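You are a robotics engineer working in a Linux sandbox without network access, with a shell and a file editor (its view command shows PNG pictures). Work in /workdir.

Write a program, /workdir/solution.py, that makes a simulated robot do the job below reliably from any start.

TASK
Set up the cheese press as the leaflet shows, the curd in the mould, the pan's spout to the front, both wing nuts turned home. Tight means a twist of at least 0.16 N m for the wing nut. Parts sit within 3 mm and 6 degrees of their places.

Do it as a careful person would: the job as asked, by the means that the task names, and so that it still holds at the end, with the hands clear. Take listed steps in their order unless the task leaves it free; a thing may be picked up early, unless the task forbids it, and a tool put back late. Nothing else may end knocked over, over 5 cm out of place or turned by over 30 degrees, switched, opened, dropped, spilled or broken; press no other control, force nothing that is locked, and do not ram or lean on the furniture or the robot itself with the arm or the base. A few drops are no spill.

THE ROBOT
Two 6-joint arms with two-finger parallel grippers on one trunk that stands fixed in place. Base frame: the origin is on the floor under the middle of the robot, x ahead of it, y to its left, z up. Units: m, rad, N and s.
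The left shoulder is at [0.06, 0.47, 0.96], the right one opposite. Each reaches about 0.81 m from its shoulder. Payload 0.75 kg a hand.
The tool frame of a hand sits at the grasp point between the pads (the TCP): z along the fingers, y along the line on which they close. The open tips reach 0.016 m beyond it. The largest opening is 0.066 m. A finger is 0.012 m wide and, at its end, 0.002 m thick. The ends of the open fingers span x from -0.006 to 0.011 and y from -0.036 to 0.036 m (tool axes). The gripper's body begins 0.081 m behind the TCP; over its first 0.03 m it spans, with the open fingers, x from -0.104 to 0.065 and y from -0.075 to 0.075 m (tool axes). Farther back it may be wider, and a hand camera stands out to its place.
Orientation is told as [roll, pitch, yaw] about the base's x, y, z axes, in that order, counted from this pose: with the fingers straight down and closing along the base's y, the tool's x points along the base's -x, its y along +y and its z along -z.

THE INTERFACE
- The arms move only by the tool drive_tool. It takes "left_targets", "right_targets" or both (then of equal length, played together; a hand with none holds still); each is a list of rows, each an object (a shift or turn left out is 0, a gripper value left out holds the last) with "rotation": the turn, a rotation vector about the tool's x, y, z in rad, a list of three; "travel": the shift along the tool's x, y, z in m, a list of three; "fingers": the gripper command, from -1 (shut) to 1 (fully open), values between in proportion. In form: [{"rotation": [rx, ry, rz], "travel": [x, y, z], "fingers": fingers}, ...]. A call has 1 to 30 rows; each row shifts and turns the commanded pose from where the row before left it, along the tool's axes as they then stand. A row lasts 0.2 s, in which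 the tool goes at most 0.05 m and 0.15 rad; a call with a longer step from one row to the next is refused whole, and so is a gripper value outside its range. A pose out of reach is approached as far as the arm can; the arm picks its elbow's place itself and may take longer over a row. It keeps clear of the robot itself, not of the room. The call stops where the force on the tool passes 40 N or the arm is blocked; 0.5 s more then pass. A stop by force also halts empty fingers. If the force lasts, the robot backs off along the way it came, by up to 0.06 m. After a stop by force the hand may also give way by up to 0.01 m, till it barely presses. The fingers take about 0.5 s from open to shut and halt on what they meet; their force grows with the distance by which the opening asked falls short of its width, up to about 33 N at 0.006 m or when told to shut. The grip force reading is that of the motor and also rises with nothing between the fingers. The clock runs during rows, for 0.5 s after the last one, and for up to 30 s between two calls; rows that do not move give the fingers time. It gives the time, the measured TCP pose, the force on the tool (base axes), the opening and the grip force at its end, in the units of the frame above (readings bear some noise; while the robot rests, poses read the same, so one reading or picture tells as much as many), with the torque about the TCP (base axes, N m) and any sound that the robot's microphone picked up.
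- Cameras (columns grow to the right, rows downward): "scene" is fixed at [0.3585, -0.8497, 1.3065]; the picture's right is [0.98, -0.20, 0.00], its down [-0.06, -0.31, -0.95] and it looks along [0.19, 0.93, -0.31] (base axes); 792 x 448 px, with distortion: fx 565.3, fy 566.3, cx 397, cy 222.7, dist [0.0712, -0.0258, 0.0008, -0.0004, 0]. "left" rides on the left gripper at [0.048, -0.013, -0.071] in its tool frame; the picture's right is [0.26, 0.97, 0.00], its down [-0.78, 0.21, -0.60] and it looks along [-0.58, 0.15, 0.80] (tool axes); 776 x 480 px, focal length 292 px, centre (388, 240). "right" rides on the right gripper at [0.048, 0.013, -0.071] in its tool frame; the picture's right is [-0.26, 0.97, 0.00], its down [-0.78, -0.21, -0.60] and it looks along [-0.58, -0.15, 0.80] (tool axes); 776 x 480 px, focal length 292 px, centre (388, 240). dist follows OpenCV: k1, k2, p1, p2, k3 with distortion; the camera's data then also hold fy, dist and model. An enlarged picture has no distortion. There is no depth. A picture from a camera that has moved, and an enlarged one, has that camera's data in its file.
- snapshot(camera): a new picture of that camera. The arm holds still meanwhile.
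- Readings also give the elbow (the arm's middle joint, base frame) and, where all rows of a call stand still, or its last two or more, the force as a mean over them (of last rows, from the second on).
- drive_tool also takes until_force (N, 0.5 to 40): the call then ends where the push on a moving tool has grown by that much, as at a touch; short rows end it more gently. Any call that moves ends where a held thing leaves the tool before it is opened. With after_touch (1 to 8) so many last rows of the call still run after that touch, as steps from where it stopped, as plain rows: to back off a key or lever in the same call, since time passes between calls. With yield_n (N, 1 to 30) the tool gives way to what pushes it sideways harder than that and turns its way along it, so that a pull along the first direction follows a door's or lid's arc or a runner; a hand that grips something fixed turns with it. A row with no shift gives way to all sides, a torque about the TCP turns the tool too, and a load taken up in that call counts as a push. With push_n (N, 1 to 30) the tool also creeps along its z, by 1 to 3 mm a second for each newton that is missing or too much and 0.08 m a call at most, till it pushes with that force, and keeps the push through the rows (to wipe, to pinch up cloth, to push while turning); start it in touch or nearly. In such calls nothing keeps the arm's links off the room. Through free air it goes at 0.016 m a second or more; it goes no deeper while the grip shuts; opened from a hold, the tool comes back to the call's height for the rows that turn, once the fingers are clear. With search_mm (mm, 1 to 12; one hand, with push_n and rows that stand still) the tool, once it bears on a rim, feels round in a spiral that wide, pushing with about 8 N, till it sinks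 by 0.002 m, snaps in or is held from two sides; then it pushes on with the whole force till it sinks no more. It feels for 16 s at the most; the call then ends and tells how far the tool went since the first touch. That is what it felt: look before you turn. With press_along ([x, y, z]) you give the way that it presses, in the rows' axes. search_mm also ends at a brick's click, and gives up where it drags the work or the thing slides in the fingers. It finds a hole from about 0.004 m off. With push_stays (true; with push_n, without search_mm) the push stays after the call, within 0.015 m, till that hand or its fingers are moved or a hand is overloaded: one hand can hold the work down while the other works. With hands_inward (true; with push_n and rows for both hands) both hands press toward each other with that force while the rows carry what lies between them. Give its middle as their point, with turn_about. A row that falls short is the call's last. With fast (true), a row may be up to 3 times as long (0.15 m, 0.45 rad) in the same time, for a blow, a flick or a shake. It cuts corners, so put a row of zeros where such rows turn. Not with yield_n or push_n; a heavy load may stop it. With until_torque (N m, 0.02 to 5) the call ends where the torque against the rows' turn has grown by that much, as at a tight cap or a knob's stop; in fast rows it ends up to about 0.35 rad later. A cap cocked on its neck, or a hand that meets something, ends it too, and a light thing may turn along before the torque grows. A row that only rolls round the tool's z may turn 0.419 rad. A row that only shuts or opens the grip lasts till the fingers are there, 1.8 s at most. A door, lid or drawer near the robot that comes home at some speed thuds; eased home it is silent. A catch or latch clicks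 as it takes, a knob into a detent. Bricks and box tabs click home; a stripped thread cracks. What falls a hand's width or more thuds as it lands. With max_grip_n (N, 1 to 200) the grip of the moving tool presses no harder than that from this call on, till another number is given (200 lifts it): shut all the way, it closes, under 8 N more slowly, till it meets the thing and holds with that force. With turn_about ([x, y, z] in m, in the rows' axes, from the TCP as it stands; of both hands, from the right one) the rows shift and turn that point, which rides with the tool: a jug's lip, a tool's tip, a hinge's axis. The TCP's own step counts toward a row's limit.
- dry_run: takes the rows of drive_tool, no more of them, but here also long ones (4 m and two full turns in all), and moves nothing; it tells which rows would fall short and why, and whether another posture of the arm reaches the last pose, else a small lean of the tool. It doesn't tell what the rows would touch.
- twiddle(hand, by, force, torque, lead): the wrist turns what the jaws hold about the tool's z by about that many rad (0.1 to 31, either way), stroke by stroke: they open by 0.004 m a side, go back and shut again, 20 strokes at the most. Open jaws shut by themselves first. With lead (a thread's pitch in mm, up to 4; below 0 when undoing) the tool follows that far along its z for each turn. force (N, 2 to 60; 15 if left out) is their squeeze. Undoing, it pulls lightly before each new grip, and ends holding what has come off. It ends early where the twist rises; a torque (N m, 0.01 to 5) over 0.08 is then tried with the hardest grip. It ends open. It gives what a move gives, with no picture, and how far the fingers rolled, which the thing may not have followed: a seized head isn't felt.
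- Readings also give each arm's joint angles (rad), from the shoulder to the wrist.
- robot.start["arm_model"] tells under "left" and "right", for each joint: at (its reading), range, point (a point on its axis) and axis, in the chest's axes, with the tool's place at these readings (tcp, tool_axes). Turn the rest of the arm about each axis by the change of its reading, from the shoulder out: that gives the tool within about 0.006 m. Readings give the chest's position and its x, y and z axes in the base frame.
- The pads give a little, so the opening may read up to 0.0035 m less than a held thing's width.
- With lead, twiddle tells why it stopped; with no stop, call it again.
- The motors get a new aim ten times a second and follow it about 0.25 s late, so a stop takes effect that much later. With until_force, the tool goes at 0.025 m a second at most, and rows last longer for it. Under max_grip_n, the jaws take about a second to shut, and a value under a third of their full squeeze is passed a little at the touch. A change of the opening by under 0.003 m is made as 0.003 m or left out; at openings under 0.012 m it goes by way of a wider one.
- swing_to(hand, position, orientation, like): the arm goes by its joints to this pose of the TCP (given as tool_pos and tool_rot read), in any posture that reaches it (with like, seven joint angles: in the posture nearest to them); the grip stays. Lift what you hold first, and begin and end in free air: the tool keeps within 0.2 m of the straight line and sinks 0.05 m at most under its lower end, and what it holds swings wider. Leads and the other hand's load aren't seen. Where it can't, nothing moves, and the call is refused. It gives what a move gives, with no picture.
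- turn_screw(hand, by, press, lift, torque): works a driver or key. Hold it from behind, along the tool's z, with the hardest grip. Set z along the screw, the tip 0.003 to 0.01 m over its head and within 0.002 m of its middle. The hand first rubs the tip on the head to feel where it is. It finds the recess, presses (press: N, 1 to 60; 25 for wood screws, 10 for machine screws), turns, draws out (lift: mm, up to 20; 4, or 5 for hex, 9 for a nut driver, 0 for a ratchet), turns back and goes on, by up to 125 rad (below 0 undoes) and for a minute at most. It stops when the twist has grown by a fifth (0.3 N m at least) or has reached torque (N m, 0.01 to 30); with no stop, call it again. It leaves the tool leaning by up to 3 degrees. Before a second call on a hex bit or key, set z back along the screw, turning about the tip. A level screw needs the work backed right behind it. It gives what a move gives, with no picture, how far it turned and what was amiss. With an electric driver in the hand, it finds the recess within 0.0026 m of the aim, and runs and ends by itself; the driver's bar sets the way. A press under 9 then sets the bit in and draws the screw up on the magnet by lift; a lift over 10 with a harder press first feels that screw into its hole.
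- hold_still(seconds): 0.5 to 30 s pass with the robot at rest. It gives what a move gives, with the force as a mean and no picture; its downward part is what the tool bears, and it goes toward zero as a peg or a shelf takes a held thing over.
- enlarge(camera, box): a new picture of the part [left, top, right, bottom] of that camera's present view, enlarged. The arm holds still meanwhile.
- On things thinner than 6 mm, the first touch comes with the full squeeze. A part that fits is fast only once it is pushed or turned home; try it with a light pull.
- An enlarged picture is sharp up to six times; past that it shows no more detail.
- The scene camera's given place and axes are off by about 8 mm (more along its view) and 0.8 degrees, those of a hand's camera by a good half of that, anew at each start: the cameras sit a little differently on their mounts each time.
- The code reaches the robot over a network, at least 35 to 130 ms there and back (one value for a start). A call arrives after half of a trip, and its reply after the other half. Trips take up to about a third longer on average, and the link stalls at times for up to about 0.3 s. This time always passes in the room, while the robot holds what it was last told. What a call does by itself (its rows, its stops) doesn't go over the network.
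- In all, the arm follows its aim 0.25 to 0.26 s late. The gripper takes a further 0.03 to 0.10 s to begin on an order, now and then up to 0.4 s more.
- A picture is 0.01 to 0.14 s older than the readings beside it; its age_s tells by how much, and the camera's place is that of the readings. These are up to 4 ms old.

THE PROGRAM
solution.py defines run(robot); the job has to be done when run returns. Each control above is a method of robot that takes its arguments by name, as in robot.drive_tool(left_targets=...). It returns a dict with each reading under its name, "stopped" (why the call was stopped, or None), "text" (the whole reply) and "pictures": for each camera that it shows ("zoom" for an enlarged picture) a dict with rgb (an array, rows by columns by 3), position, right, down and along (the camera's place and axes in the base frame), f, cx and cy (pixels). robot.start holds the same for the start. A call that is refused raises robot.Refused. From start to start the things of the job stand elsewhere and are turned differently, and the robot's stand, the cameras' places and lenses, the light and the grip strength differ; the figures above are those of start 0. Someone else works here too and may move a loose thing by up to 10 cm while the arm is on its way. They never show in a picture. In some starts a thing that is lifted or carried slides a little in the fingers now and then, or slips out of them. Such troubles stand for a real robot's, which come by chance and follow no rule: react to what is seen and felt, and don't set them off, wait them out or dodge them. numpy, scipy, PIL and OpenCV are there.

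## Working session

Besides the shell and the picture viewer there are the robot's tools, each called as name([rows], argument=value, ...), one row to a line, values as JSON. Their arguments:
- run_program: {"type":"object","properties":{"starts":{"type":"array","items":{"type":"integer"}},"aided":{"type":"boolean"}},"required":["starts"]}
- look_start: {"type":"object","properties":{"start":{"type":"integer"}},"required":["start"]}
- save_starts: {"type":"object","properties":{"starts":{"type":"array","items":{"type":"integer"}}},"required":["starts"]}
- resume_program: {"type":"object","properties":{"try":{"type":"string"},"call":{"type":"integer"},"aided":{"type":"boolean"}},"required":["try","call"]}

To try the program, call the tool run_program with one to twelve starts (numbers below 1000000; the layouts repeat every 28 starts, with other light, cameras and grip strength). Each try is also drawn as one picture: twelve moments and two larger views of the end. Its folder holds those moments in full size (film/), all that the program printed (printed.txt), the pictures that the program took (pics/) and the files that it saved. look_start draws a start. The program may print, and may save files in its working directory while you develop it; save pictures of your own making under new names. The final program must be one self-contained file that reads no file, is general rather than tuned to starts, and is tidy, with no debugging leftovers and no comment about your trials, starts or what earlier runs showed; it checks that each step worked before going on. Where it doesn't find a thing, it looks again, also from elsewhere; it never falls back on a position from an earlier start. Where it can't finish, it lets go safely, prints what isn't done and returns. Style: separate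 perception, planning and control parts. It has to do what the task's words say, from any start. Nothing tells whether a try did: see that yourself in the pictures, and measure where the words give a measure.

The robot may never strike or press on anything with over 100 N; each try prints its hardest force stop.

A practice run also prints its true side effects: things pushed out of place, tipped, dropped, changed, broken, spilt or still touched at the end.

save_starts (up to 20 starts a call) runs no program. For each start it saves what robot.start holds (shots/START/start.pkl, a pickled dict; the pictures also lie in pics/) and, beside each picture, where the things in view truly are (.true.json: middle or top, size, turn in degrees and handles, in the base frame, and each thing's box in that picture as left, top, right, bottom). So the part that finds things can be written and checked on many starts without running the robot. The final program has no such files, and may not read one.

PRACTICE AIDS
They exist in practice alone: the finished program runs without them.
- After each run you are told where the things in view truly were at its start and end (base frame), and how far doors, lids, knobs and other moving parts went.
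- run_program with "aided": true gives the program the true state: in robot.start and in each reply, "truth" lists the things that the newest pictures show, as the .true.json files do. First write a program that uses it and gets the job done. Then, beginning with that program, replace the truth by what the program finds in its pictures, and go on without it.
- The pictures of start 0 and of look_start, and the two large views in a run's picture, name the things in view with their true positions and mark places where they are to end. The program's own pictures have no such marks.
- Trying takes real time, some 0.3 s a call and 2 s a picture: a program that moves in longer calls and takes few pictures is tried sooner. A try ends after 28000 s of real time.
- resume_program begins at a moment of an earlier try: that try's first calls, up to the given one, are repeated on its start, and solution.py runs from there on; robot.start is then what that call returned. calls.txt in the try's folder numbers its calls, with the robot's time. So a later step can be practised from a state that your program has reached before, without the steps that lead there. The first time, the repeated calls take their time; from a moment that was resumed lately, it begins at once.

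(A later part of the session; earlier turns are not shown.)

```bash
cd /workdir && cat src/b_models.py && cat src/g_plan.py
```

```text
# ---- The hand, in the tool frame --------------------------------------------------------

FULL_OPENING = 0.066
PICTURE_SIZE, FOCAL_LENGTH = np.array([776, 480]), 292.0
CAMERA_MOUNT = {"left": nudge(np.array([0.04806, -0.01282, -0.07036, -0.54401, -0.4187, 1.26392])),
                "right": nudge(np.array([0.04806, 0.01274, -0.07101, -0.44755, -0.5824, 1.75929]))}
FINGER_TIP = np.array([3.9, 0, 16.1]) * MM

# A finger's corners as (x, distance out from the jaw, z).
FINGER_BLADE = ([(x, out, 16.1) for x in (-1.1, 8.9) for out in (0, 2)]
                + [(x, out, -40) for x in (-21.3, 19.6) for out in (5.6, 26.2)])
FINGER_ROOT = [(x, out, z) for x, z in ((-21, -38), (19, -38), (-28, -62), (31, -52), (22, -84), (-26, -84))
               for out in (5, 33)]
FINGER_EDGES = np.array([[(8.59, 2.05, 16.1), (18.04, 21.88, -30)], [(8.9, 0, 16.1), (17.53, 5.05, -30)],
                         [(-1.12, 0, 16.06), (-21.27, 5.52, -40)], [(8.9, 0, 16.1), (-1.12, 0, 16.06)],
                         [(2.35, 1.88, -1.25), (7.74, 5.05, -30)], [(2.35, 1.88, -1.25), (-11.16, 5.52, -40)]])
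HAND_BODY = [box((-30, 28), (-75, 75), (-110, -81)), box((-105, -45), (-23, 23), (-132, -81)),
             box((42, 65), (-26, 26), (-100, -72)), box((-45, 30), (-30, 30), (-200, -110))]
FOREARM_BODY = Shape(box((-40, 40), (-45, 45), (-40, 330)))
HAND_CORNERS = np.concatenate([solid.corners for solid in HAND_BODY])


def both_fingers(corners, opening):
    return [(np.array(corners) + [0, opening / MM / 2, 0]) * [1, side, 1] for side in (1, -1)]


@functools.lru_cache(64)
def fingers_shape(opening):
    return Shape(*[Hull(corners) for piece in (FINGER_BLADE, FINGER_ROOT) for corners in both_fingers(piece, opening)])


def hand_shape(opening):
    return Shape(*fingers_shape(opening).solids, *HAND_BODY)


class FingerEdges:
    """The sharp edges of the open fingers, which the hand's camera always sees."""
    centre, radius, is_round = np.array([0, 0, -0.01]), 0.04, False

    def __init__(self, opening):
        self.lines = np.concatenate(both_fingers(FINGER_EDGES, opening)) * MM

    def edges(self, _eye, step):
        return along_lines(self.lines[:, 0], self.lines[:, 1], step)

    @staticmethod
    def entry(_eye, rays):
        return np.full(len(rays), np.inf)


# ---- The parts; each stands on the origin of its frame ----------------------------------

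ROD_X, ROD_TOP, BAR_TOP, COIL_PITCH = 0.095, 0.235, 0.1715, 0.00535
WING = [(8, 2.7), (17.9, 8.1), (23, 18.3), (22.5, 21.1), (18.8, 24.2), (15.5, 23.9), (8, 15)]

PLINTH, PLINTH_ROOM = slab(240, 160, 2, 28, 12), Shape(slab(280, 200, -10, 60, 30))
PLINTH_RIM = along_lines(*PLINTH.ends[(PLINTH.ends[..., 2] < 3 * MM).all(1)].swapaxes(0, 1), 8 * MM)[0] + 5 * MM * Z
RODS = [Lathe([(0, 0), (7.2, 0), (7.2, 6.5), (3.8, 6.5), (3.8, 206), (3, 207), (0, 207)], (x, 0, 28)) for x in (-95, 95)]
PEGS = [Lathe([(0, 0), (3.5, 0), (3.5, 7), (1.5, 9.5), (0, 9.5)], (x, y, 28)) for x in (-45.7, 45.7) for y in (-45.7, 45.7)]
RESTS = Shape(*[box((-18, 18), (y - 8, y + 8), (10, 18)) for y in (-20, -85)])
STAKES = Shape(*[Lathe([(0, 0), (3.5, 0), (3.5, 16), (0, 16)], (0, y, 10)) for y in (50, 110)])
UPRIGHT, ON_ITS_SIDE, UPSIDE_DOWN = turn(X, np.array([0, 90, 180]) * DEG)


@dataclass(eq=False)
class Kind:
    """A kind of thing. Its shape repeats after a turn by the period (0: round), and if reversible, upside down."""
    name: str
    material: str
    shape: Shape
    period: float = 0.0
    reversible: bool = False
    rests: tuple = (UPRIGHT,)


BASE = Kind("base", "wood", Shape(PLINTH, *RODS, *PEGS), math.pi)
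PAN = Kind("pan", "pale", Shape(
    Lathe([(0, 0), (60, 0), (60, 18), (57.4, 18), (56.4, 17), (56.4, 3.5), (0, 3.5)]),
    box((-9, -7), (-88, -59), (1.5, 14.4)), box((7, 9), (-88, -59), (1.5, 14.4)), box((-7, 7), (-88, -59), (1.5, 4))),
    2 * math.pi)
GRID = Kind("grid", "green", Shape(
    Lathe([(0, 0), (55.6, 0), (55.6, 5), (45.1, 5), (45.1, 11), (42.8, 11), (40.8, 8.8), (40.8, 5), (0, 5)]),
    box((49, 53), (-10, 10), (5, 34))), 2 * math.pi)
MOULD = Kind("mould", "pale", Shape(Lathe([(36.4, 1), (37.7, 0), (40.1, 0), (40.1, 75), (37.7, 75), (36.4, 74)])),
             reversible=True, rests=(UPRIGHT, ON_ITS_SIDE))
CURD = Kind("curd", "curd", Shape(Lathe([(0, 0), (29, 0), (32, 4), (32, 51), (28, 55), (0, 55)])), reversible=True,
            rests=(UPRIGHT, ON_ITS_SIDE))
FOLLOWER = Kind("follower", "blue", Shape(Lathe([(0, 0), (35.8, 0), (35.8, 10), (9, 10), (9, 26), (7, 28), (0, 28)])))
PUSHER = Kind("pusher", "wood", Shape(
    Lathe([(11, 0), (18, 0), (18, 50), (6, 50), (6, 62), (4, 64), (0, 64), (0, 21), (9.7, 21), (9.7, 1.5)])),
    rests=(UPRIGHT, ON_ITS_SIDE))
BAR = Kind("bar", "wood", Shape(slab(232, 36, 0, 20, 6), holes=[(5, -95, 0, 20), (5, 95, 0, 20), (6.5, 0, 0, 20)]),
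           math.pi, reversible=True)
SPRING = Kind("spring", "coil", Shape(Lathe([(6.3, 0.4), (8.7, 0.4), (8.7, 39.6), (6.3, 39.6)])), reversible=True,
              rests=(UPRIGHT, ON_ITS_SIDE))
WASHER = Kind("washer", "dark", Shape(Lathe([(5.3, 0), (14, 0), (14, 5), (5.3, 5), (4.55, 4.2), (4.55, 0.8)])), reversible=True)
NUT = Kind("nut", "brass", Shape(Lathe([(4.3, 0), (10, 0), (10, 14), (4.3, 14), (3.7, 13.4), (3.7, 0.6)]),
                                 *[Hull([(side * x, y, z) for x, z in WING for y in (-2, 2)]) for side in (-1, 1)]),
           math.pi, rests=(UPRIGHT, ON_ITS_SIDE))
BOARD = Kind("board", "board", Shape(slab(270, 320, 0, 10, 15)), math.pi)


def squeezed_curd(jaws, opening):
    """The curd's shape between jaws that close along a direction."""
    points = CURD.shape.skin(8 * MM)
    return Shape(Hull((points - np.outer(points @ jaws, jaws) * (1 - opening / 2 / CURD.shape.high[0])) / MM))


# ======================================================================================
# PLANNING
# ======================================================================================

CHANCE = np.random.default_rng(0)


class NoWay(Trouble):
    """No plan was found."""


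# ---- Room for the hand, and postures that suit the arm ----------------------------------

@dataclass
class Probe:
    """A hand, with points all over it and its load, and the least margin that they have to keep."""
    shape: Shape
    points: np.ndarray
    least: float

    def margins(self, points):
        """The finger tips may come nearest to other things."""
        return np.maximum(np.minimum(0.1 * (FINGER_TIP[2] - points[..., 2]), 8 * MM), self.least)


@functools.lru_cache(64)
def hand_probe(opening):
    shape = hand_shape(opening)
    tips = np.concatenate([blade.skin(4 * MM) for blade in shape.solids[:2]])
    return Probe(shape, np.concatenate([tips[tips[:, 2] > 0], *[blade.skin(10 * MM) for blade in shape.solids[:2]],
                                        *[solid.skin(22 * MM) for solid in shape.solids[2:]]]), 0.2 * MM)


def travel_probe(opening, load=None):
    """The hand with what it holds, all with one margin."""
    hand = hand_probe(round(opening, 3))
    points = hand.points[::2]
    if load:
        shape = load.thing.kind.shape
        points = np.r_[points, carry(load.pose, shape.skin(max(6 * MM, shape.radius / 8)))]
    return Probe(hand.shape, points, 15 * MM)


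def tightness(margin, distance):
    """One where a margin is just kept, more where it is not."""
    return (margin + 3 * MM) / np.maximum(distance + 3 * MM, 1e-5)


class Room:
    """Everything that an arm has to keep clear of."""
    FAR, LIMB_RADIUS, LIMB_MARGIN = 0.06, 0.035, 0.012
    LIMB = np.outer(np.linspace(0, FOREARM, 11), Z)
    ROD_POINTS = np.stack(combinations([-ROD_X, ROD_X], [0], np.arange(ROD_TOP - 3 * MM, 0.04, -0.012)), 1)
    PEDESTAL = Lathe([(0, -100), (110, -100), (110, 60), (0, 60)])

    def __init__(self, world, arms, without=(), more=()):
        self.world = world
        self.solids = [Placed(solid, pose) for shape, pose in [*world.bodies(without), *more] for solid in shape.solids]
        self.solids += [Placed(self.PEDESTAL, shift(arm.shoulder)) for arm in arms]
        self.rods = carry(world.base.pose, self.ROD_POINTS)
        self.bounds = np.array([(solid.corners.min(0) - self.FAR, solid.corners.max(0) + self.FAR) for solid in self.solids])

    def distance(self, points, floor=True):
        flat = points.reshape(-1, 3)
        x, y, z = flat.T.copy()
        nearest = np.minimum(self.world.room_behind(flat), 0.2)
        if floor:
            nearest = np.minimum(nearest, z - self.world.height)
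        involved = ((self.bounds[:, 0] < flat.max(0)) & (self.bounds[:, 1] > flat.min(0))).all(1)
        for index in np.flatnonzero(involved):
            low, high = self.bounds[index]
            near = np.flatnonzero((z < high[2]) & (x > low[0]) & (x < high[0]) & (y > low[1]) & (y < high[1]))
            nearest[near] = np.minimum(nearest[near], self.solids[index].distance(flat[near]))
        return nearest.reshape(points.shape[:-1])

    def crowding(self, arm, postures, probe):
        """For each posture the worst tightness. The thin rods are also held against the whole hand."""
        _, fore, _, tool = link_poses(arm.shoulder, postures)
        distance = self.distance(np.concatenate([carry(fore, self.LIMB), carry(tool, probe.points)], -2))
        limb, hand = np.split(distance, [len(self.LIMB)], -1)
        rods = carry(invert(tool), self.rods)
        near, gaps = (abs(rods - [0, 0, -0.09]) < 0.14).all(-1), np.ones(rods.shape[:-1])
        gaps[near] = probe.shape.distance(rods[near]) - 4 * MM
        return np.max([tightness(self.LIMB_MARGIN, limb - self.LIMB_RADIUS).max(-1),
                       tightness(probe.margins(probe.points), hand).max(-1), tightness(probe.margins(rods), gaps).max(-1)], 0)


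def ramp(value, start, end):
    """Zero at the start, one at the end and infinite beyond."""
    share = (value - start) / (end - start)
    return np.where(share <= 1, np.maximum(share, 0) ** 2, np.inf)


def strain(q):
    """The cost of a posture: the arm is steered best away from its limits and from stretched joints."""
    slack = np.minimum(q - JOINT_RANGE[0], JOINT_RANGE[1] - q).min(-1)
    return (2 * ramp(q[..., 2], 1.1, 0.52) + ramp(q[..., 2], 2.3, 2.7) + ramp(q[..., 4], 0.6, 0.25)
            + ramp(slack, 0.25, 0.06) + 0.5 * ramp(abs(q[..., 3]), 0.8, 2.1) + 0.02 * q[..., 5] ** 2)


def strain_along(postures):
    """The strain of a move through postures, which must not lie on both sides of a joint's gap."""
    return np.where(abs(np.diff(postures, axis=-2)).max((-1, -2)) < 1.2, strain(postures).max(-1), np.inf)


def cheapest_route(starts, ends, costs, true_cost):
    """A cheap route from the first node to the last, and its cost.

    The costs of the links are estimates; a link's true cost is asked for only when it is on the most promising route.
    The longer the search takes, the more readily it makes do with the best route that it knows.
    """
    usable = np.isfinite(costs)
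    last = max(starts.max(), ends.max())
    graph = csr_matrix((costs[usable] + 1e-6, (starts[usable], ends[usable])), shape=(last + 1, last + 1))
    true_cost, best, least = functools.cache(true_cost), None, np.inf
    for rounds in range(1500):
        totals, before = dijkstra(graph, indices=0, return_predecessors=True)
        if least <= totals[last] * (1 + rounds / 400):
            break
        route = [last]
        while route[0]:
            route.insert(0, before[route[0]])
        for link in itertools.pairwise(route):
            graph[link] = true_cost(*link) + 1e-6
        cost = sum(true_cost(*link) for link in itertools.pairwise(route))
        best, least = (route, cost) if cost < least else (best, least)
    return best, least


# ---- Paths ------------------------------------------------------------------------------

PARKED = np.array([-0.2, -0.8, 1.85, 0, 1.8, 0])


def waypoints(arm, start, goal):
    """Postures that may lie on a way between two others: round each of them, mixtures of both, and drawn in."""
    near = []
    up, back, home = combinations([0, 0.025, 0.06, 0.12, 0.2, 0.28], [0, 0.04, 0.1], [0, 0.06, 0.15])
    for end in (start, goal):
        tool = tool_pose(arm.shoulder, end)
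        inward = unit((arm.shoulder - place_of(tool)) * [1, 1, 0])
        near.append(arm.posture(shift(np.outer(up, Z) + np.outer(home, inward) - np.outer(back, tool[:3, 2])) @ tool)[1:])
        near.append(end + CHANCE.normal([0, -0.3, 0, 0, 0, 0], [0.2, 0.2, 0.25, 0.3, 0.4, 0.5], (40, 6)))
    mixed = start + CHANCE.choice([0, 0.5, 1], (150, 6)) * (goal - start)
    mixed[:, 1:3] += CHANCE.uniform([-0.9, -0.4], [0, 0.5], (150, 2))
    mixed[100:, 3:5] = CHANCE.uniform([-1, 0.5], [1, 1.9], (50, 2))
    drawn_in = [np.r_[end[0], PARKED[1:3], wrist[3:]] for end in (start, goal) for wrist in (end, PARKED)]
    postures = np.concatenate([*near, mixed, drawn_in, [PARKED * arm.mirror]])
    return postures[np.isfinite(strain(postures))]


def plan_path(room, arm, goal):
    """Postures through which the arm gets to a goal. Near its ends the path may be as tight as they are.

    Where that can be done, a load is kept low and over the counter, and the lightly held curd upright.
    """
    world, probe = room.world, travel_probe(arm.opening, arm.load)
    nodes = np.concatenate([[arm.q], waypoints(arm, arm.q, goal), [goal]])
    crowding = room.crowding(arm, nodes, probe)
    tips, ends_room = place_of(tool_pose(arm.shoulder, nodes[[0, -1]])), 0.9 / crowding[[0, -1]] - 0.02
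    reach = np.array([0.6, 0.6, 0.45, 0.2, 0.2, 0.08])
    lengths = cdist(nodes * reach, nodes * reach)

    def unease(postures, crowding):
        tools = tool_pose(arm.shoulder, postures)
        places = place_of(tools)
        away = cdist(places, tips)
        wanted, needed = (ends_room + 10 * away).min(1).clip(0.1, 1), (ends_room + 2 * away).min(1).clip(0.1, 0.6)
        costs = 3 * (crowding.clip(0.35, 1.5) - 0.35) + 100 * np.maximum(wanted - 1 / crowding, 0)
        costs[1 / crowding < needed] = np.inf
        if arm.load:
            margin = (places[:, :2] - [world.front, world.side]).min(1)
            costs += 6 * (1 - margin / 0.06).clip(0, 2) + 3 * (places[:, 2] - world.height)
            costs += (arm.load.thing.kind is CURD) * 40 * np.sin(slant(tools @ arm.load.pose)) ** 2
        return costs

    def true_cost(a, b):
        postures = np.linspace(nodes[a], nodes[b], 3 + int(lengths[a, b] / 0.012))[1:-1]
        for sample in (postures[::6], postures):
            costs = unease(sample, room.crowding(arm, sample, probe))
            if np.isinf(costs).any():
                break
        return 0.04 + lengths[a, b] * (1 + costs.mean())

    costs = unease(nodes, crowding)
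    costs[[0, -1]] = costs[[0, -1]].clip(0, 2)
    starts, ends = combinations(np.arange(len(nodes) - 1), np.arange(1, len(nodes)))
    estimates = 0.04 + (lengths[starts, ends] + 1e-6) * (1.25 + 0.4 * (costs[starts] + costs[ends]))
    route, _ = cheapest_route(starts, ends, estimates, true_cost)
    if route is None:
        raise NoWay(f"no free way for the {arm.side} arm")
< truncated lines 302-320 >
...oom.solids], 0) < 0.97).mean()
        if cost < least and room.crowding(arm, q, travel_probe(FULL_OPENING)) < 0.5:
            best, least = (arm, q), cost
    if best is None:
        raise NoWay("no place to look from")
    return best


def plan_side_step(room, arm, tool, opening):
    """A free posture beside a tool pose, from which a second picture tells distances; None if there is none."""
    here, *beside = arm.posture(tool @ shift(np.outer([0, -0.05, 0.05, -0.035, 0.035], Y)))
    limit = max(1, 1.1 * room.crowding(arm, here, travel_probe(opening)))
    return next((posture for posture in beside if np.isfinite(strain_along(np.array([here, posture])))
                 and room.crowding(arm, posture, travel_probe(opening)) < limit), None)


# ---- Grips ------------------------------------------------------------------------------

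FINGER_PLAY, GENTLE_GRIP = 14 * MM, 5
APPROACH = 45 * MM
LEANS, BACKHANDED = np.arange(-110, 111, 10) * DEG, np.array([-150, -135, -120, 120, 135, 150]) * DEG
STEEP = LEANS[abs(LEANS) < 1.1]


@dataclass
class Grip:
    """The tool's pose in the frame of a thing, how wide the thing is there, and whether the thing is already held so."""
    tool: np.ndarray
    width: float
    cost: float = 0.0
    held: bool = False

    @property
    def opening(self):
        return round(min(self.width + FINGER_PLAY, FULL_OPENING), 3)


def pinches(x, y, z, width, depth, azimuth=0.0, leans=LEANS, cost=0.0):
    """Grips with level jaws on a point of a thing, the finger tips reaching some depth past it."""
    points = np.stack(np.broadcast_arrays(x, y, z + 0 * leans), 1) * MM
    tools = shift(points) @ leaning(azimuth, leans) @ shift(depth * MM * Z - FINGER_TIP)
    return [Grip(tool, width * MM, cost + 0.2 * lean ** 2) for tool, lean in zip(tools, leans)]


def wall_pinches(radius, z, width, depth, bearings, cost=0.0):
    return [grip for bearing in bearings for side in (-1, 1) for grip in pinches(
        radius * math.cos(bearing), radius * math.sin(bearing), z, width, depth, bearing + side * math.pi / 2, STEEP, cost)]


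GRIPS = {
    PAN: wall_pinches(58.2, 14, 3.6, 5, np.arange(-45, 226, 15) * DEG),
    GRID: wall_pinches(51, 25, 4, 5, [0]) + pinches(51, 0, 24, 20, 7, cost=1) + pinches(51, 0, 24, 20, 7, math.pi, cost=1)
    + wall_pinches(42.9, 5.2 + 5 * abs(np.sin(STEEP)), 4.3, 0, circle(12)[1:], cost=12),
    MOULD: wall_pinches(38, 69, 3.3, 6, [0]),
    CURD: pinches(0, 0, 47, 60, 5),
    FOLLOWER: pinches(0, 0, 22, 18, 5),
    PUSHER: pinches(0, 0, 38, 36, 6) + pinches(0, 0, 57, 12, 3, cost=1) + pinches(0, 0, 28, 36, 6, leans=BACKHANDED),
    BAR: [grip for x in (-30, 0, 30) for grip in pinches(x, 0, 14, 36, 6, cost=abs(x) / 40)],
    SPRING: pinches(0, 0, 20, 17.4, 5) + pinches(0, 0, 30, 17.4, 5, cost=0.2),
    WASHER: pinches(0, 0, 3, 28, 4) + pinches(0, 0, 0.4 + 5 * abs(np.sin(LEANS)) + 4 * np.cos(LEANS), 28, 4, cost=0.5),
    NUT: pinches(0, 0, 18.5, 46, 4, math.pi / 2) + pinches(0, 0, 18.5, 46, 2, math.pi / 2, cost=1)
    + pinches(0, 0, 18.5, 46, 4, math.pi / 2, BACKHANDED),
}


@functools.cache
def symmetries(kind):
    turns = turn(Z, circle(round(2 * math.pi / kind.period) if kind.period else 24))
    flipped = shift(kind.shape.centre) @ UPSIDE_DOWN @ shift(-kind.shape.centre)
    return np.concatenate([turns, turns @ flipped]) if kind.reversible else turns


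@functools.cache
def grips_for(kind):
    """The grips in which the open hand stays out of the thing itself, and the camera far enough off to see past it."""
    eyes = place_of(np.array([*CAMERA_MOUNT.values()]))
    return [grip for grip in GRIPS[kind] if kind.shape.distance(carry(grip.tool, eyes)).min() > 30 * MM
            and kind.shape.distance(carry(grip.tool, hand_probe(grip.opening).points)).min() > -0.5 * MM]


# ---- Carrying a thing to its place, if need be by way of the counter and the other hand ----

@dataclass(eq=False)
class Spot:
    """Where a thing is taken or let go, how far it travels up from there, and the cost of using the place.

    A spot with a giver lies in the air: there that arm hands the thing to the other.
    """
    pose: np.ndarray
    rise: float = 0.03
    cost: float = 0.0
    final: bool = False
    giver: "Arm" = None


@dataclass
class Visit:
    """A hand at a spot, with its grip as seen in the spot's frame."""
    arm: "Arm"
    spot: Spot
    grip: Grip
    cost: float


def visit_tools(spot, tools, steps=1):
    """The poses of a visit: the empty hand moves along its fingers, the loaded one straight up or down."""
    shares = np.linspace(0, 1, steps + 1)[:, None]
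    tools = tools[..., None, :, :]
    return np.concatenate([tools @ shift(-APPROACH * shares[:0:-1] * Z), shift(spot.rise * shares * Z) @ tools], -3)


def visit_strain(arm, spot, tools, floor):
    """The strain of visits; it ignores all obstacles but the floor. At a meeting each hand keeps to its end of the bar."""
    costs = np.full(tools.shape[:-2], np.inf)
    likely = (abs(tools[..., 2, 1]) < 0.4) & (tools[..., 2, 2] < 0.4)
    likely &= norm(place_of(tools) - WRIST_TO_TCP * tools[..., :3, 2] - arm.shoulder, axis=-1) < 0.6
    likely[likely] = carry(tools[likely], HAND_CORNERS)[..., 2].min(-1) > floor
    if spot.giver:
        outward = spot.pose[:3, 0] * np.sign(spot.pose[1, 0] * arm.shoulder[1])
        likely &= (place_of(tools) - place_of(spot.pose)) @ outward > 0.022
        gaps = ((carry(tools[likely], HAND_CORNERS) - place_of(spot.pose)) @ outward).min(-1)
        likely[likely] = gaps > (-0.005 if arm is spot.giver else 0.028)
    if likely.any():
        costs[likely] = strain_along(arm.posture(visit_tools(spot, tools[likely])))
    return costs


def best_visit(room, arm, spot, kind, grip):
    """The best of the alike grips that a thing's symmetry offers at a spot, or None.

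    A hold cannot be chosen any more, so it may do with less room, and its finger tips may touch down first.
    """
    variants = symmetries(kind) @ grip.tool
    costs = visit_strain(arm, spot, spot.pose @ variants, room.world.height)
    steps, best = 2 + int(spot.rise / 0.025), None
    pose, limit = (shift(2.5 * MM * Z) @ spot.pose, 1.5) if grip.held else (spot.pose, 1.0)
    for index in np.argsort(costs)[:np.isfinite(costs).sum()]:
        if best and best.cost < costs[index] + 0.7:
            break
        postures = arm.posture(visit_tools(spot, pose @ variants[index], steps))
        crowding = room.crowding(arm, postures[:steps + 1], hand_probe(grip.opening)).max()
        if crowding < limit:
            crowding = max(crowding, room.crowding(arm, postures[steps:], hand_probe(grip.width)).max())
        cost = costs[index] + 2 * ramp(crowding, 0.4, limit)
        if cost < (best.cost if best else np.inf):
            best = Visit(arm, spot, Grip(variants[index], grip.width), cost)
    return best


def starting_spots(thing, rise):
    """Where a thing lies, and poses a little turned from that, into which the closing jaws would push it."""
    kind, spots = thing.kind, [Spot(thing.pose, rise)]
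    axes = {BAR: 12 * thing.pose[:3, 0], NUT: 12 * thing.pose[:3, 2], GRID: 22 * Z, PUSHER: 20 * Z, SPRING: 20 * Z}
    if kind in axes:
        pivot = shift(carry(thing.pose @ GRIPS[kind][len(LEANS) // 2].tool, FINGER_TIP - 5 * MM * Z))
        spots += [Spot(pivot @ turn(axes[kind], way * DEG) @ invert(pivot) @ thing.pose, rise, 2) for way in (-1, 1)]
    return spots


def stagings(world, thing, keep_out=(), rests=None):
    """Free and level places on and between the boards where a thing can be put down, most of them where both arms get."""
    kind, spots = thing.kind, []
    others = Room(world, [], [thing, *world.all(BOARD)], keep_out)
    skin = CHANCE.permutation(kind.shape.skin(kind.shape.radius / 5))[:60]
    farthest = np.max([board.corners[:, :2].max(0) for board in world.all(BOARD)], 0)
    for rest in rests or kind.rests:
        count = 8000 if kind.shape.radius > 0.05 else 2500
        poses = turn(Z, CHANCE.uniform(0, 2 * math.pi, count)) @ rest @ shift(-kind.shape.centre)
        poses[:, 0, 3] += world.front + CHANCE.uniform(0.02, CHANCE.choice([0.2, 0.42], count))
        poses[:, 1, 3] += CHANCE.normal(0, CHANCE.choice([0.1, 0.4], count))
        centres = carry(poses, kind.shape.centre)
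        stand = centres[:, None] + (carry(poses, skin) - centres[:, None]) * (0.4 if kind is BAR else 1)
        stand += 6 * MM * unit((stand - centres[:, None]) * [1, 1, 0])
        grounds = world.ground(stand.reshape(-1, 3)).reshape(count, -1)
        poses[:, 2, 3] += grounds[:, 0] - carry(poses[0], kind.shape.corners)[:, 2].min()
        margins = (stand[..., :2] - [world.front, world.side]).min((1, 2))
        chosen = (np.ptp(grounds, axis=1) < MM) & (margins > 0.012) & (centres[:, :2] < farthest).all(1)
        poses, margins = poses[chosen], margins[chosen]
        points = carry(poses, skin)
        level = world.ground(points.reshape(-1, 3)).reshape(len(poses), -1).max(1) < points[..., 2].min(1) + MM
        costs = ramp(others.distance(points, floor=False).min(1), 0.04, 0.012) + ramp(margins, 0.06, 0.012)
        costs += 2 * (rest is ON_ITS_SIDE and not kind.period)
        usable = level & np.isfinite(costs)
        spots += [Spot(pose, cost=cost) for pose, cost in zip(poses[usable], costs[usable])][:500]
    return [spots[index] for index in CHANCE.permutation(len(spots))]


def meeting_places(world, arms, thing):
    """Where else a thing can go from hand to hand: the long bar in the air, a small thing on top of the seated bar."""
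    if thing.kind is not BAR:
        along, yaw = combinations([-0.05, -0.027, 0.027, 0.05], circle(12)[:6 if thing.kind.period else 1])
        poses = world.base.pose @ shift(np.outer(along, X) + BAR_TOP * Z) @ turn(Z, yaw)
        return [Spot(pose, cost=3) for pose in poses if any(part.kind is BAR for part in world.press)]
    ahead, aside, up, yaw = combinations([-0.08, -0.02, 0.04, 0.08, 0.13], [-0.12, -0.06, 0, 0.06, 0.12],
                                         [0.07, 0.14, 0.22, 0.29], np.array([70, 90, 110]) * DEG)
    poses = shift(np.stack([world.front + ahead, aside, world.height + up], 1)) @ turn(Z, yaw)
    gaps = Room(world, arms, [thing]).distance(carry(poses, thing.kind.shape.skin(0.012))).min(1)
    costs = 1 + 3 * up + ramp(gaps, 0.05, 0.025) + 15 * (ahead < 0)
    return [Spot(pose, cost=cost, giver=arm) for pose, cost in zip(poses, costs) if np.isfinite(cost) for arm in arms]


LEG_COST = 4.0


def plan_transfer(world, arms, thing, goals, rise=0.03):
    """The visits in which a thing is taken and put down, in turn, until it is at one of the goals.

    If an arm already holds the thing, the first visit is the one in which it is put down.
    """
    room, kind = Room(world, arms, [thing]), thing.kind
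    holder = next((arm for arm in arms if arm.load), None)
    grips = grips_for(kind) + ([Grip(invert(holder.load.pose), holder.load.width, np.inf, True)] if holder else [])
    variants = symmetries(kind) @ np.array([grip.tool for grip in grips])[:, None]
    hands = list(itertools.product(arms, grips))
    fees, sides = LEG_COST + np.array([grip.cost for _, grip in hands]), np.arange(len(hands)) // len(grips)

    starts = [] if holder else starting_spots(thing, rise)

    def solve(stops):
        """The nodes are the outset, the spots, the hands with each grip, and the end."""
        spots = [None, *starts, *stops]
        first_hand, end = len(spots), len(spots) + len(hands)
        visit = functools.cache(lambda spot, hand: best_visit(
            room, hands[hand - first_hand][0], spots[spot], kind, hands[hand - first_hand][1]))
        strains = np.array([np.concatenate([visit_strain(arm, spot, spot.pose @ variants, world.height).min(1)
                                            for arm in arms]) for spot in spots[1:]]) + 0.3
        spot_costs, finals = np.array([spot.cost for spot in spots[1:]]), np.array([spot.final for spot in spots[1:]])
        givers = np.array([arms.index(spot.giver) if spot.giver else -1 for spot in spots[1:]])
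        at, by = np.nonzero(np.isfinite(strains))
        no_taking, no_putting = finals[at] | (givers[at] == sides[by]), (at < len(starts)) | (givers[at] == 1 - sides[by])
        links = [(1 + at, first_hand + by, np.where(no_taking, np.inf, strains[at, by] + fees[by])),
                 (first_hand + by, 1 + at, np.where(no_putting, np.inf, strains[at, by] + spot_costs[at])),
                 *[([1 + index], [end], [0]) for index in np.flatnonzero(finals)],
                 *[([0], [1 + index], [spot.cost]) for index, spot in enumerate(starts)]]
        if holder:
            links.append(([0], [first_hand + (arms.index(holder) + 1) * len(grips) - 1], [0]))

        def true_cost(a, b):
            if a == 0 or b == end:
                return spots[b].cost if b < first_hand else 0
            found = visit(min(a, b), max(a, b))
            return found.cost + (fees[b - first_hand] if a < b else spots[b].cost) if found else np.inf

        route, cost = cheapest_route(*joined(links), true_cost)
        return route and [visit(*sorted(link)) for link in itertools.pairwise(route[1:-1])], cost

    visits, cost = solve(goals)
    if cost > (1 if holder else 2) * LEG_COST + 3:
        spots, meetings = stagings(world, thing), meeting_places(world, arms, thing)
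        visits, cost = solve(goals + meetings + spots[:len(spots) * 8 // max(8, len(grips))])
        if not visits:
            visits, cost = solve(goals + meetings + spots)
    if not visits:
        raise NoWay(f"no way to bring the {kind.name} to its place")
    return visits


def plan_sightings(room, arm, tool, points, pitches):
    """Two postures round a tool pose from which the camera sees some points past the fingers and their load."""
    bearing, away, up, pitch = combinations(circle(12), [0.025, 0.05, 0.09, 0.16], [0.005, 0.03, 0.07], pitches)
    offsets = turn(Z, bearing)[:, :3, 0] * away[:, None] + np.outer(up, Z)
    postures = np.r_[[arm.posture(tool)], arm.posture(shift(offsets) @ tool @ turn(Y, pitch))]
    postures = postures[np.isfinite(strain(postures)) & (abs(postures - postures[0]).max(1) < 1)]
    crowding = room.crowding(arm, postures, travel_probe(arm.opening, arm.load))
    costs, sights = strain(postures) + 2 * ramp(crowding, 0.45, max(0.9, 1.01 * crowding[0])), []
    for index, place in enumerate(tool_pose(arm.shoulder, postures)):
        view = blank_view(place @ arm.mount)
        hiding = [(fingers_shape(arm.opening), place), (arm.load.thing.kind.shape, place @ arm.load.pose)]
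        costs[index] += 8 * norm(place_of(place) - place_of(tool)) - 6 * math.sqrt(view.shows(points, hiding).mean())
        sights.append(unit(points.mean(0) - view.eye))
    first = costs.argmin()
    second = (costs - 4 * norm(np.array(sights) - sights[first], axis=1).clip(0, 0.45)).argmin()
    return sorted(postures[[first, second]], key=lambda posture: norm(posture - arm.q))
```

```bash
cd /workdir && cat lg.py | head -40; sed -n 345,410p runs/035_start41/log.txt | cut -c1-200
```

```text
"""lg.py RUN [from [to]] [-a]: compact log"""
import sys,re
a=[x for x in sys.argv[1:] if x[0]!='-']; ALL='-a' in sys.argv; BRIEF='-b' in sys.argv
lo=int(a[1]) if len(a)>1 else 0; hi=int(a[2]) if len(a)>2 else 1e9
prev=None
for l in open('/workdir/runs/%s/log.txt'%a[0]):
    m=re.match(r'#(\d+) t(\d+) r(\d+) +(.*)',l)
    if not m: continue
    n,t,r,x=int(m[1]),m[2],m[3],m[4]
    if not lo<=n<=hi: continue
    x=re.sub(r'\[ +','[',re.sub(r' +',' ',x)); x=re.sub(r'(\d)\.([ \]])',r'\1\2',x)
    f=re.match(r'fit(\d+) (\S*) (\w+) v(\d+) sup (\S+) d \[(.*?)\] \[(.*?)\]',x)
    if f:
        d=[float(v) for v in f[6].split()]; ro=[float(v) for v in f[7].split()]
        if f[2]==">" and not ALL or BRIEF or not (ALL or float(f[5])<.4 or max(map(abs,d))>2.2 or max(map(abs,ro))>3): continue
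        x='f%s %s %s %s %s | %s'%(f[1],f[2][:1],f[3],f[5][1:],' '.join('%.1f'%v for v in d),' '.join('%.0f'%v for v in ro))
        print(' ',x); continue
    if x.startswith(('settle','plan_transfer','shut','plan_pull')) and not ALL: continue
    if x.startswith('checkpoint'): continue
    if x.startswith('!!'):
        if x[-30:]==prev: continue
        prev=x[-30:]
    else: prev=None
    if BRIEF and x.startswith(('take','insert','drag','put_down','lettering')): continue
    print('#%d t%s r%s'%(n,t,r),x[:130])
#429 t702 r1549    settle 2 [ 0.18 -0.    0.11]
#430 t702 r1552    fit179 load washer v1 sup 0.89 d [-0.13  0.01 -0.03] [-0.  -0.1  0. ]
#430 t702 r1552    fit180 s press v3 sup 0.49 d [-0.03  0.05  0.15] [ 0.   0.  -0.1]
#430 t702 r1552    HOVER [ 0.2 -0.1] TRUE (2 -1) z240 t0 y14
#432 t705 r1559    fit181 load washer v1 sup 0.85 d [-0.1  -0.02 -0.13] [ 0.  0. -0.]
#434 t706 r1564    fit182 load washer v1 sup 0.87 d [-0.12 -0.   -0.04] [-0. -0.  0.]
#436 t710 r1570    check_seat left washer off [0. 0. 0.]
#437 t710 r1571     fit183 on_guide washer v1 sup 0.82 d [-0.36  0.67 -0.93] [-0.2  0.  -0. ]
#437 t710 r1571  checkpoint 436 fit  step10:washer
#437 t710 r1571  fit  step10:washer
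#437 t710 r1572   plan_transfer -> [<right lean 60 az -254 at [ 517. -279.  934.] c1.1> <right lean 59 az 51 at [ 445.   58. 1127.] c0.3 FINAL>] 0s
#437 t710 r1572   take  washer[ 517. -279.  937.] t0 <right lean 60 az -254 at [ 517. -279.  934.] c1.1>
#440 t716 r1582    fit184 thing washer v1 sup 0.90 d [-0.52 -0.6  -2.03] [ 0.1 -0.3 -0. ]
#442 t719 r1587    fit185 thing washer v1 sup 0.89 d [-0.02  0.    0.  ] [-0.  -0.1 -0. ]
#444 t721 r1590    settle 2 [ 0.34 -0.52 -0.15]
#446 t724 r1595    !! take Stopped the right arm was stopped: stopped in row 4 (right hand): the held thing left the tool; the commanded pose is now the measured one
#446 t724 r1595   !! fit Stopped the right arm was stopped: stopped in row 4 (right hand): the held thing left the tool; the commanded pose is now the measured one
#447 t725 r1597  checkpoint 447 fit  step10:washer
#447 t725 r1597  fit  step10:washer
#447 t725 r1597   plan_transfer -> [<right lean 60 az -255 at [ 517. -280.  934.] c1.1> <right lean 59 az 51 at [ 445.   58. 1127.] c0.3 FINAL>] 0s
#447 t725 r1597   take  washer[ 517. -280.  937.] t0 <right lean 60 az -255 at [ 517. -280.  934.] c1.1>
#452 t735 r1610    fit186 thing washer v1 sup 0.91 d [-0.97  3.79 -1.6 ] [ 0.1 -0.1 -0. ]
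#454 t737 r1613    fit187 thing washer v1 sup 0.89 d [ 0.26  0.15 -0.3 ] [-0.1  0.1  0. ]
#458 t741 r1618    settle 4 [-0.26 -0.23 -0.88]
#460 t744 r1623    shut -> 37.6 F [-3.5, 0.0, 1.2]
#461 t745 r1626    shut -> 36.7 F [-3.1, 0.7, 2.4]
#463 t749 r1631    !! take Lost the washer was lost from sight
#463 t749 r1631   !! fit Lost the washer was lost from sight
#463 t749 r1631  find_again  washer[ 516. -276.  935.] t0
#470 t758 r1649   fit188 > washer v3 sup 0.66 d [-0.11 -1.27  0.24] [-0.1  0.2  0. ]
#470 t758 r1649  checkpoint 469 fit  step10:washer
#470 t758 r1649  fit  step10:washer
#470 t758 r1649   plan_transfer -> [<right lean 59 az -255 at [ 516. -275.  934.] c1.1> <right lean 59 az 51 at [ 445.   58. 1127.] c0.3 FINAL>] 0s
#470 t758 r1649   take  washer[ 516. -275.  937.] t0 <right lean 59 az -255 at [ 516. -275.  934.] c1.1>
#473 t764 r1658    fit189 thing washer v1 sup 0.91 d [-0.29 -0.54 -1.77] [ 0.3 -0.2 -0. ]
#475 t766 r1662    fit190 thing washer v1 sup 0.89 d [ 0.05  0.12 -0.14] [-0.  0.  0.]
#476 t768 r1664    settle 1 [-0.18 -0.19  0.29]
#478 t771 r1669    shut -> 37.5 F [8.1, -1.0, 5.2]
#479 t772 r1672    shut -> 36.7 F [-1.6, 1.2, 2.7]
#481 t775 r1676    !! take Lost the washer was lost from sight
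#481 t775 r1676   !! fit Lost the washer was lost from sight
#481 t775 r1676  find_again  washer[ 516. -276.  935.] t0
#488 t784 r1692   fit191 > washer v3 sup 0.69 d [-0.45 -1.49 -0.05] [-0.  0.  0.]
#488 t784 r1693  checkpoint 487 fit  step10:washer
#488 t784 r1693  fit  step10:washer
#488 t784 r1693   plan_transfer -> [<right lean 59 az -255 at [ 516. -275.  934.] c1.1> <right lean 59 az 51 at [ 445.   58. 1127.] c0.3 FINAL>] 0s
#488 t784 r1693   take  washer[ 516. -275.  937.] t0 <right lean 59 az -255 at [ 516. -275.  934.] c1.1>
#492 t792 r1703    fit192 thing washer v1 sup 0.91 d [-0.19 -0.48 -1.46] [ 0.2 -0.  -0. ]
#494 t793 r1706    fit193 thing washer v1 sup 0.89 d [ 0.09  0.21 -0.4 ] [-0.  0.  0.]
#495 t795 r1708    settle 1 [-0.2   0.47 -0.22]
#497 t798 r1714    shut -> 37.6 F [-2.0, -0.9, 3.6]
#498 t799 r1716    shut -> 36.9 F [3.1, -0.4, 5.3]
#500 t802 r1721    !! take Lost the washer was lost from sight
#500 t802 r1721   !! fit Lost the washer was lost from sight
#500 t802 r1721  find_again  washer[ 515. -276.  935.] t0
#507 t811 r1738   fit194 > washer v3 sup 0.61 d [-0.49 -1.55  0.34] [-0.1  0.  -0. ]
#507 t811 r1738  checkpoint 506 fit  step10:washer
#507 t811 r1738  fit  step10:washer
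#507 t811 r1738   plan_transfer -> [<right lean 59 az -255 at [ 516. -276.  934.] c1.1> <right lean 59 az 51 at [ 445.   58. 1127.] c0.3 FINAL>] 0s
#507 t811 r1738   take  washer[ 516. -276.  937.] t0 <right lean 59 az -255 at [ 516. -276.  934.] c1.1>
#510 t818 r1747    fit195 thing washer v1 sup 0.91 d [-0.22 -0.62 -1.74] [ 0.3 -0.1 -0. ]
#512 t820 r1750    fit196 thing washer v1 sup 0.89 d [ 0.1   0.43 -0.12] [-0.1  0.1  0. ]
#513 t821 r1752    settle 1 [-0.14  0.22 -0.2 ]
#515 t824 r1757    shut -> 37.2 F [-0.3, -0.3, 3.4]
#516 t826 r1759    !! take Stopped the right arm was stopped: stopped in row 1 (right hand): the held thing left the tool; the commanded pose is now the measured one
#516 t826 r1759   !! fit Stopped the right arm was stopped: stopped in row 1 (right hand): the held thing left the tool; the commanded pose is now the measured one
```

```bash
cd /workdir && cat exp/harness.txt; cat t91.py
```

```text
# ---- dev harness ----
import base64 as _b64, zlib as _zl, sys as _sys, os as _os
KINDS = {k.name: k for k in (BASE, PAN, GRID, MOULD, CURD, FOLLOWER, PUSHER, BAR, SPRING, WASHER, NUT, BOARD)}
TRUE_NAME = {'base': 'press base', 'pan': 'drip pan', 'grid': 'draining grid', 'mould': 'cheese mould', 'curd': 'wrapped curd', 'follower': 'follower disc', 'pusher': 'pusher block', 'bar': 'pressure bar', 'spring': 'press spring', 'washer': 'spring washer', 'nut': 'wing nut'}
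class D: robot = None; first = 0; n = 0; depth = 0; t0 = _tm.time(); worker = None; draw = True
def L(*a):
    with open('log.txt', 'a') as f: print('#%d t%.0f r%.0f' % (D.first + len(D.robot.log), D.robot.last.get('time_s', 0), _tm.time() - D.t0), ' ' * D.depth, *a, file=f)
def pack(w):
    W = w.world
    return dict(cal=[(a.flaws, a.mount, a.told_mount) for a in w.arms], h=W.height, things=[(t.kind.name, t.pose) for t in W.things], fx=W.fixtures[0][1], front=W.front, side=W.side,
                bd=np.packbits(W.backdrop < 0), seated=[(STEPS.index(s), W.things.index(t)) for s, t in W.seated.items()])
def unpack(w, d):
    for a, c in zip(w.arms, d['cal']):
        if len(c) == 3: a.flaws, a.mount, a.told_mount = c
        else: a.flaws, a.mount = np.c_[np.zeros((6, 3)), JOINT_AXES * c[0][:, None]], c[1]
    W = w.world = World(d['h']); W.things = [Thing(KINDS[n], T) for n, T in d['things']]; W.fixtures = [(RESTS, d['fx']), (STAKES, d['fx'])]; W.front, W.side = d['front'], d['side']
    W.chart = Chart(*WORKPLACE, Survey.CELL); sh = W.chart.spots.shape[:2]; f = np.unpackbits(d['bd'])[:sh[0] * sh[1]].reshape(sh)
    W.backdrop = (distance_transform_edt(1 - f) - distance_transform_edt(f)) * W.chart.cell
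    W.seated = {STEPS[i]: W.things[j] for i, j in d['seated']}
def checkpoint(tag):
    w = D.worker
    if w.world is None or w.world.backdrop is None or any(a.load for a in w.arms): return
    n = D.first + max([0] + [e['n'] for e in D.robot.log if e['name'] in ('drive_tool', 'swing_to')])
    _pk.dump(pack(w), open('state_%d.pkl' % n, 'wb')); L('checkpoint', n, tag)
def _name(shape): return next((k.name for k in KINDS.values() if k.shape is shape), 'press' if isinstance(shape, Shape) else 'fingers')
_fit0, _seek0 = fit_pose, seek_pose
def fit_pose(*a, **k): return _logged(_fit0, *a, **k)
def seek_pose(*a, **k): return _logged(_seek0, *a, **k)
def _logged(_fit, views, shape, pose, spread, reaches, pivot=None, others=()):
    new, support = _fit(views, shape, pose, spread, reaches, pivot, others)
    caller = _sys._getframe(2).f_code.co_name
    if caller == 'seek_pose': return new, support
    if caller not in ('measure_afresh', 'calibrate_camera'):
        D.n += 1; c = place_of(pivot) if pivot is not None and caller != 'measure_load' else carry(pose, shape.centre)
        L('fit%d' % D.n, caller[8:], _name(shape), 'v%d sup %.2f' % (len(views), support), 'd', (carry(new @ invert(pose), c) - c) * 1e3, (pose[:3, :3] @ difference(pose, new)[3:] / DEG).round(1))
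        if D.draw:
            v = views[-1]; im = v.rgb[..., ::-1].copy()
            for u in v.project(visible_edges(v, shape, new, others, None)[0])[0]: cv2.circle(im, (int(u[0] * 16), int(u[1] * 16)), 16, (255, 0, 255), -1, cv2.LINE_AA, 4)
            cv2.putText(im, '%d %s %s %.2f' % (D.n, caller[8:], _name(shape), support), (5, 30), 0, 1, (0, 255, 255), 2)
            cv2.imwrite('fit%03d.jpg' % D.n, im, [cv2.IMWRITE_JPEG_QUALITY, 70])
    return new, support
def _say(x):
    if isinstance(x, Thing): return '%s%s t%d' % (x.kind.name, (x.centre * 1e3).round(), slant(x.pose) / DEG)
    if isinstance(x, Step): return 'step%d:%s' % (STEPS.index(x), x.kind.name)
    if isinstance(x, Arm): return x.side
    if isinstance(x, Insertion): return '%s %s off %s' % (x.arm.side, x.part.kind.name, (x.off_by(0).mean(0) * 1e3).round(1))
    if isinstance(x, Pull): return '<%s rod %d %s>' % (x.arm.side, x.rod * 1e3, (x.travel[:2] * 1e3).round())
    if isinstance(x, Kind): return x.name
    if isinstance(x, Visit):
        T = x.spot.pose @ x.grip.tool
        return '<%s lean %d az %d at %s c%.1f%s>' % (x.arm.side, math.copysign(180 - slant(T) / DEG, -T[2, 0]), heading(T, 1) / DEG - 90, (place_of(x.spot.pose) * 1e3).round(), x.cost, ' FINAL' if x.spot.final else ' AIR' if x.spot.giver else '')
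    if isinstance(x, (list, tuple)) and len(x) < 7: return '[' + ' '.join(map(_say, x)) + ']'
    if isinstance(x, np.ndarray): return '%s y%.0f' % ((place_of(x) * 1e3).round(), heading(x) / DEG) if x.shape == (4, 4) else str(x) if x.size < 7 else ''
    return '%.3g' % x if isinstance(x, (float, int)) else ''
def _traced(f, mark=False):
    def g(*a, **k):
        if mark: checkpoint(f.__name__ + ' ' + ' '.join(map(_say, a)))
        planning = f.__name__.startswith('plan') or f.__name__ == 'lettering'
        if not planning: L(f.__name__, *map(_say, a))
        D.depth += 1; t = _tm.time()
        try: r = f(*a, **k)
        except Trouble as e: L('!!', f.__name__, type(e).__name__, e); raise
        except Exception: L('!! CRASH', _tb.format_exc()); raise
        finally: D.depth -= 1
        if planning: L(f.__name__, '->', _say(r), '%.0fs' % (_tm.time() - t))
        return r
    return g
for _n in TRACE_METHODS:
    if hasattr(Worker, _n): setattr(Worker, _n, _traced(getattr(Worker, _n), _n in MARKS))
for _n in 'run check_seat'.split(): setattr(Insertion, _n, _traced(getattr(Insertion, _n)))
for _n in 'plan_transfer plan_workplace plan_pull plan_strokes lettering'.split(): globals()[_n] = _traced(globals()[_n])
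for _n in 'run_down tighten reach'.split(): setattr(Turning, _n, _traced(getattr(Turning, _n)))
_stroke, _tswing = Turning.stroke, Turning.swing
def _tsw(s, *a, **k):
    try: _tswing(s, *a, **k)
    finally:
        if 'until_torque' in k: D.note = 'w%.1f Mz %.2f %s %s' % (s.strokes.arm.opening * 1e3, D.robot.last[s.strokes.arm.side + '_moment'][2], (D.robot.last.get('stopped') or '')[10:62].replace(' hand): the', ''), D.robot.last.get('sound') or '')
def _st(s, *a):
    kind = 'WING' if s.by_wings() else 'hub'; r = _stroke(s, *a)
    t = min(truth(NUT), key=lambda t: norm(np.array(t['centre']) - s.nut.centre), default=None); b = truth(BASE)
    L('STROKE', kind, a[-1], '%.0f/%.0f h%.1f y%.0f' % (r[0] / DEG, r[1] / DEG, s.height * 1e3, heading(s.nut.pose) / DEG), t and b and 'TRUE z%.0f y%.0f b%.0f' % ((t['foot_top_z'][0] - b[0]['foot_top_z'][0]) * 1e3, t['yaw'], b[0]['yaw']), D.note)
    return r
Turning.stroke, Turning.swing = _st, _tsw
_settle = Arm.settle
def _s(a, tool, *r):
    n = len(D.robot.log); _settle(a, tool, *r); L('settle', len(D.robot.log) - n, (place_of(a.tool) - place_of(tool)) * 1e3)
Arm.settle = _s
def tpart(thing):
    t = min(truth(thing.kind), key=lambda t: norm(np.array(t['centre']) - thing.centre), default=None); b = truth(BASE)
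    if b: D.base = b[0]
    b = getattr(D, 'base', None)
    if not t or not b: return ''
    d = (np.array(t['centre']) - b['centre']) * [1, 1, 0]; x = turn(Z, b['yaw'] * DEG)[:3, 0]
    if thing.kind in (SPRING, WASHER, NUT): d -= x * ROD_X * np.sign(d @ x)
    return 'TRUE (%.0f %.0f) z%.0f t%s y%.0f' % (d[0] * 1e3, d[1] * 1e3, (t['foot_top_z'][0] - b['foot_top_z'][0]) * 1e3, t.get('tilt'), wrap(t['yaw'] - b['yaw'], 180))
_line = Insertion.line_up
def _l(s, aside): _line(s, aside); L('HOVER', (s.off_by(0).mean(0)[:2] * 1e3).round(1), tpart(s.part))
Insertion.line_up = _l
_feel = Arm.feel_down
def _f(a):
    t, p = D.robot.last['time_s'], place_of(a.tool); _feel(a); L('FEEL %.0fs' % (D.robot.last['time_s'] - t), ((place_of(a.tool) - p) * 1e3).round(1))
Arm.feel_down = _f
_shut = Arm.shut
def _h(a, *r, **k): _shut(a, *r, **k); L('shut -> %.1f' % (a.opening * 1e3), 'F', D.robot.last[a.side + '_force'])
Arm.shut = _h
_winit = Worker.__init__
def _wi(w, robot): _winit(w, robot); D.worker = w
Worker.__init__ = _wi
def truth(kind): return [t for t in getattr(D.robot, 'truth_now', []) if t['name'] == TRUE_NAME[kind.name]]
_final_run = globals().get('run')
def run(robot):
    D.robot = robot = Tap(robot)
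    try:
        states = _pk.loads(_zl.decompress(_b64.b64decode(STATES)))
        if 'resume' in states:
            e = robot.start; _, D.first, st = min(states['resume'], key=lambda s: norm(s[0] - np.r_[e['left_tool_pos'], e['right_tool_pos'], e['time_s'] / 1000]))
            w = Worker(robot); unpack(w, st)
            for a in w.arms: a.swing(a.q)
            main(w)
        elif states:
            s = min(states, key=lambda k: norm(np.array(k) - robot.start['pictures']['scene']['position']))
            w = Worker(robot); unpack(w, states[s])
            for a in w.arms:
                a.swing(np.r_[a.q[0], a.q[1] - 0.3, a.q[2:4], 1.9, a.q[5]]); a.go([PARKED * a.mirror])
            main(w)
        else: _final_run(robot)
    except Exception:
        print(''.join(_tb.format_exc().splitlines(True)[-8:])); L(_tb.format_exc())
    import resource; L('end', resource.getrusage(0).ru_maxrss // 1024, 'MB'); robot.save()
exec(open('dev.py').read())
run,a,b,name=sys.argv[1],int(sys.argv[2]),int(sys.argv[3]),sys.argv[4]
R=Replay(run,a); prev=None
for e in R.log:
    n=e['n']+R.first
    if a<=n<=b:
        for arm in R.arms:
            if 'left_tool_pos' in e: arm.note(e)
        side='left' if 'left' in str(e['kw'])[:30] else 'right'; arm=R.arms[side=='left']
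        T=[('%s t%s'%((np.array(t['centre'])*1e3).round(),t.get('tilt'))) for t in e.get('truth') or [] if name in t['name']]
        print(n,e['name'][:5],side[0],'t%.0f'%e.get('time_s',0),'tip',(carry(arm.tool,FINGER_TIP)*1e3).round(1),'w%.0f'%(arm.opening*1e3),'F',arm.force,*T,e.get('sound') or '',(e.get('stopped') or '')[:60])
```

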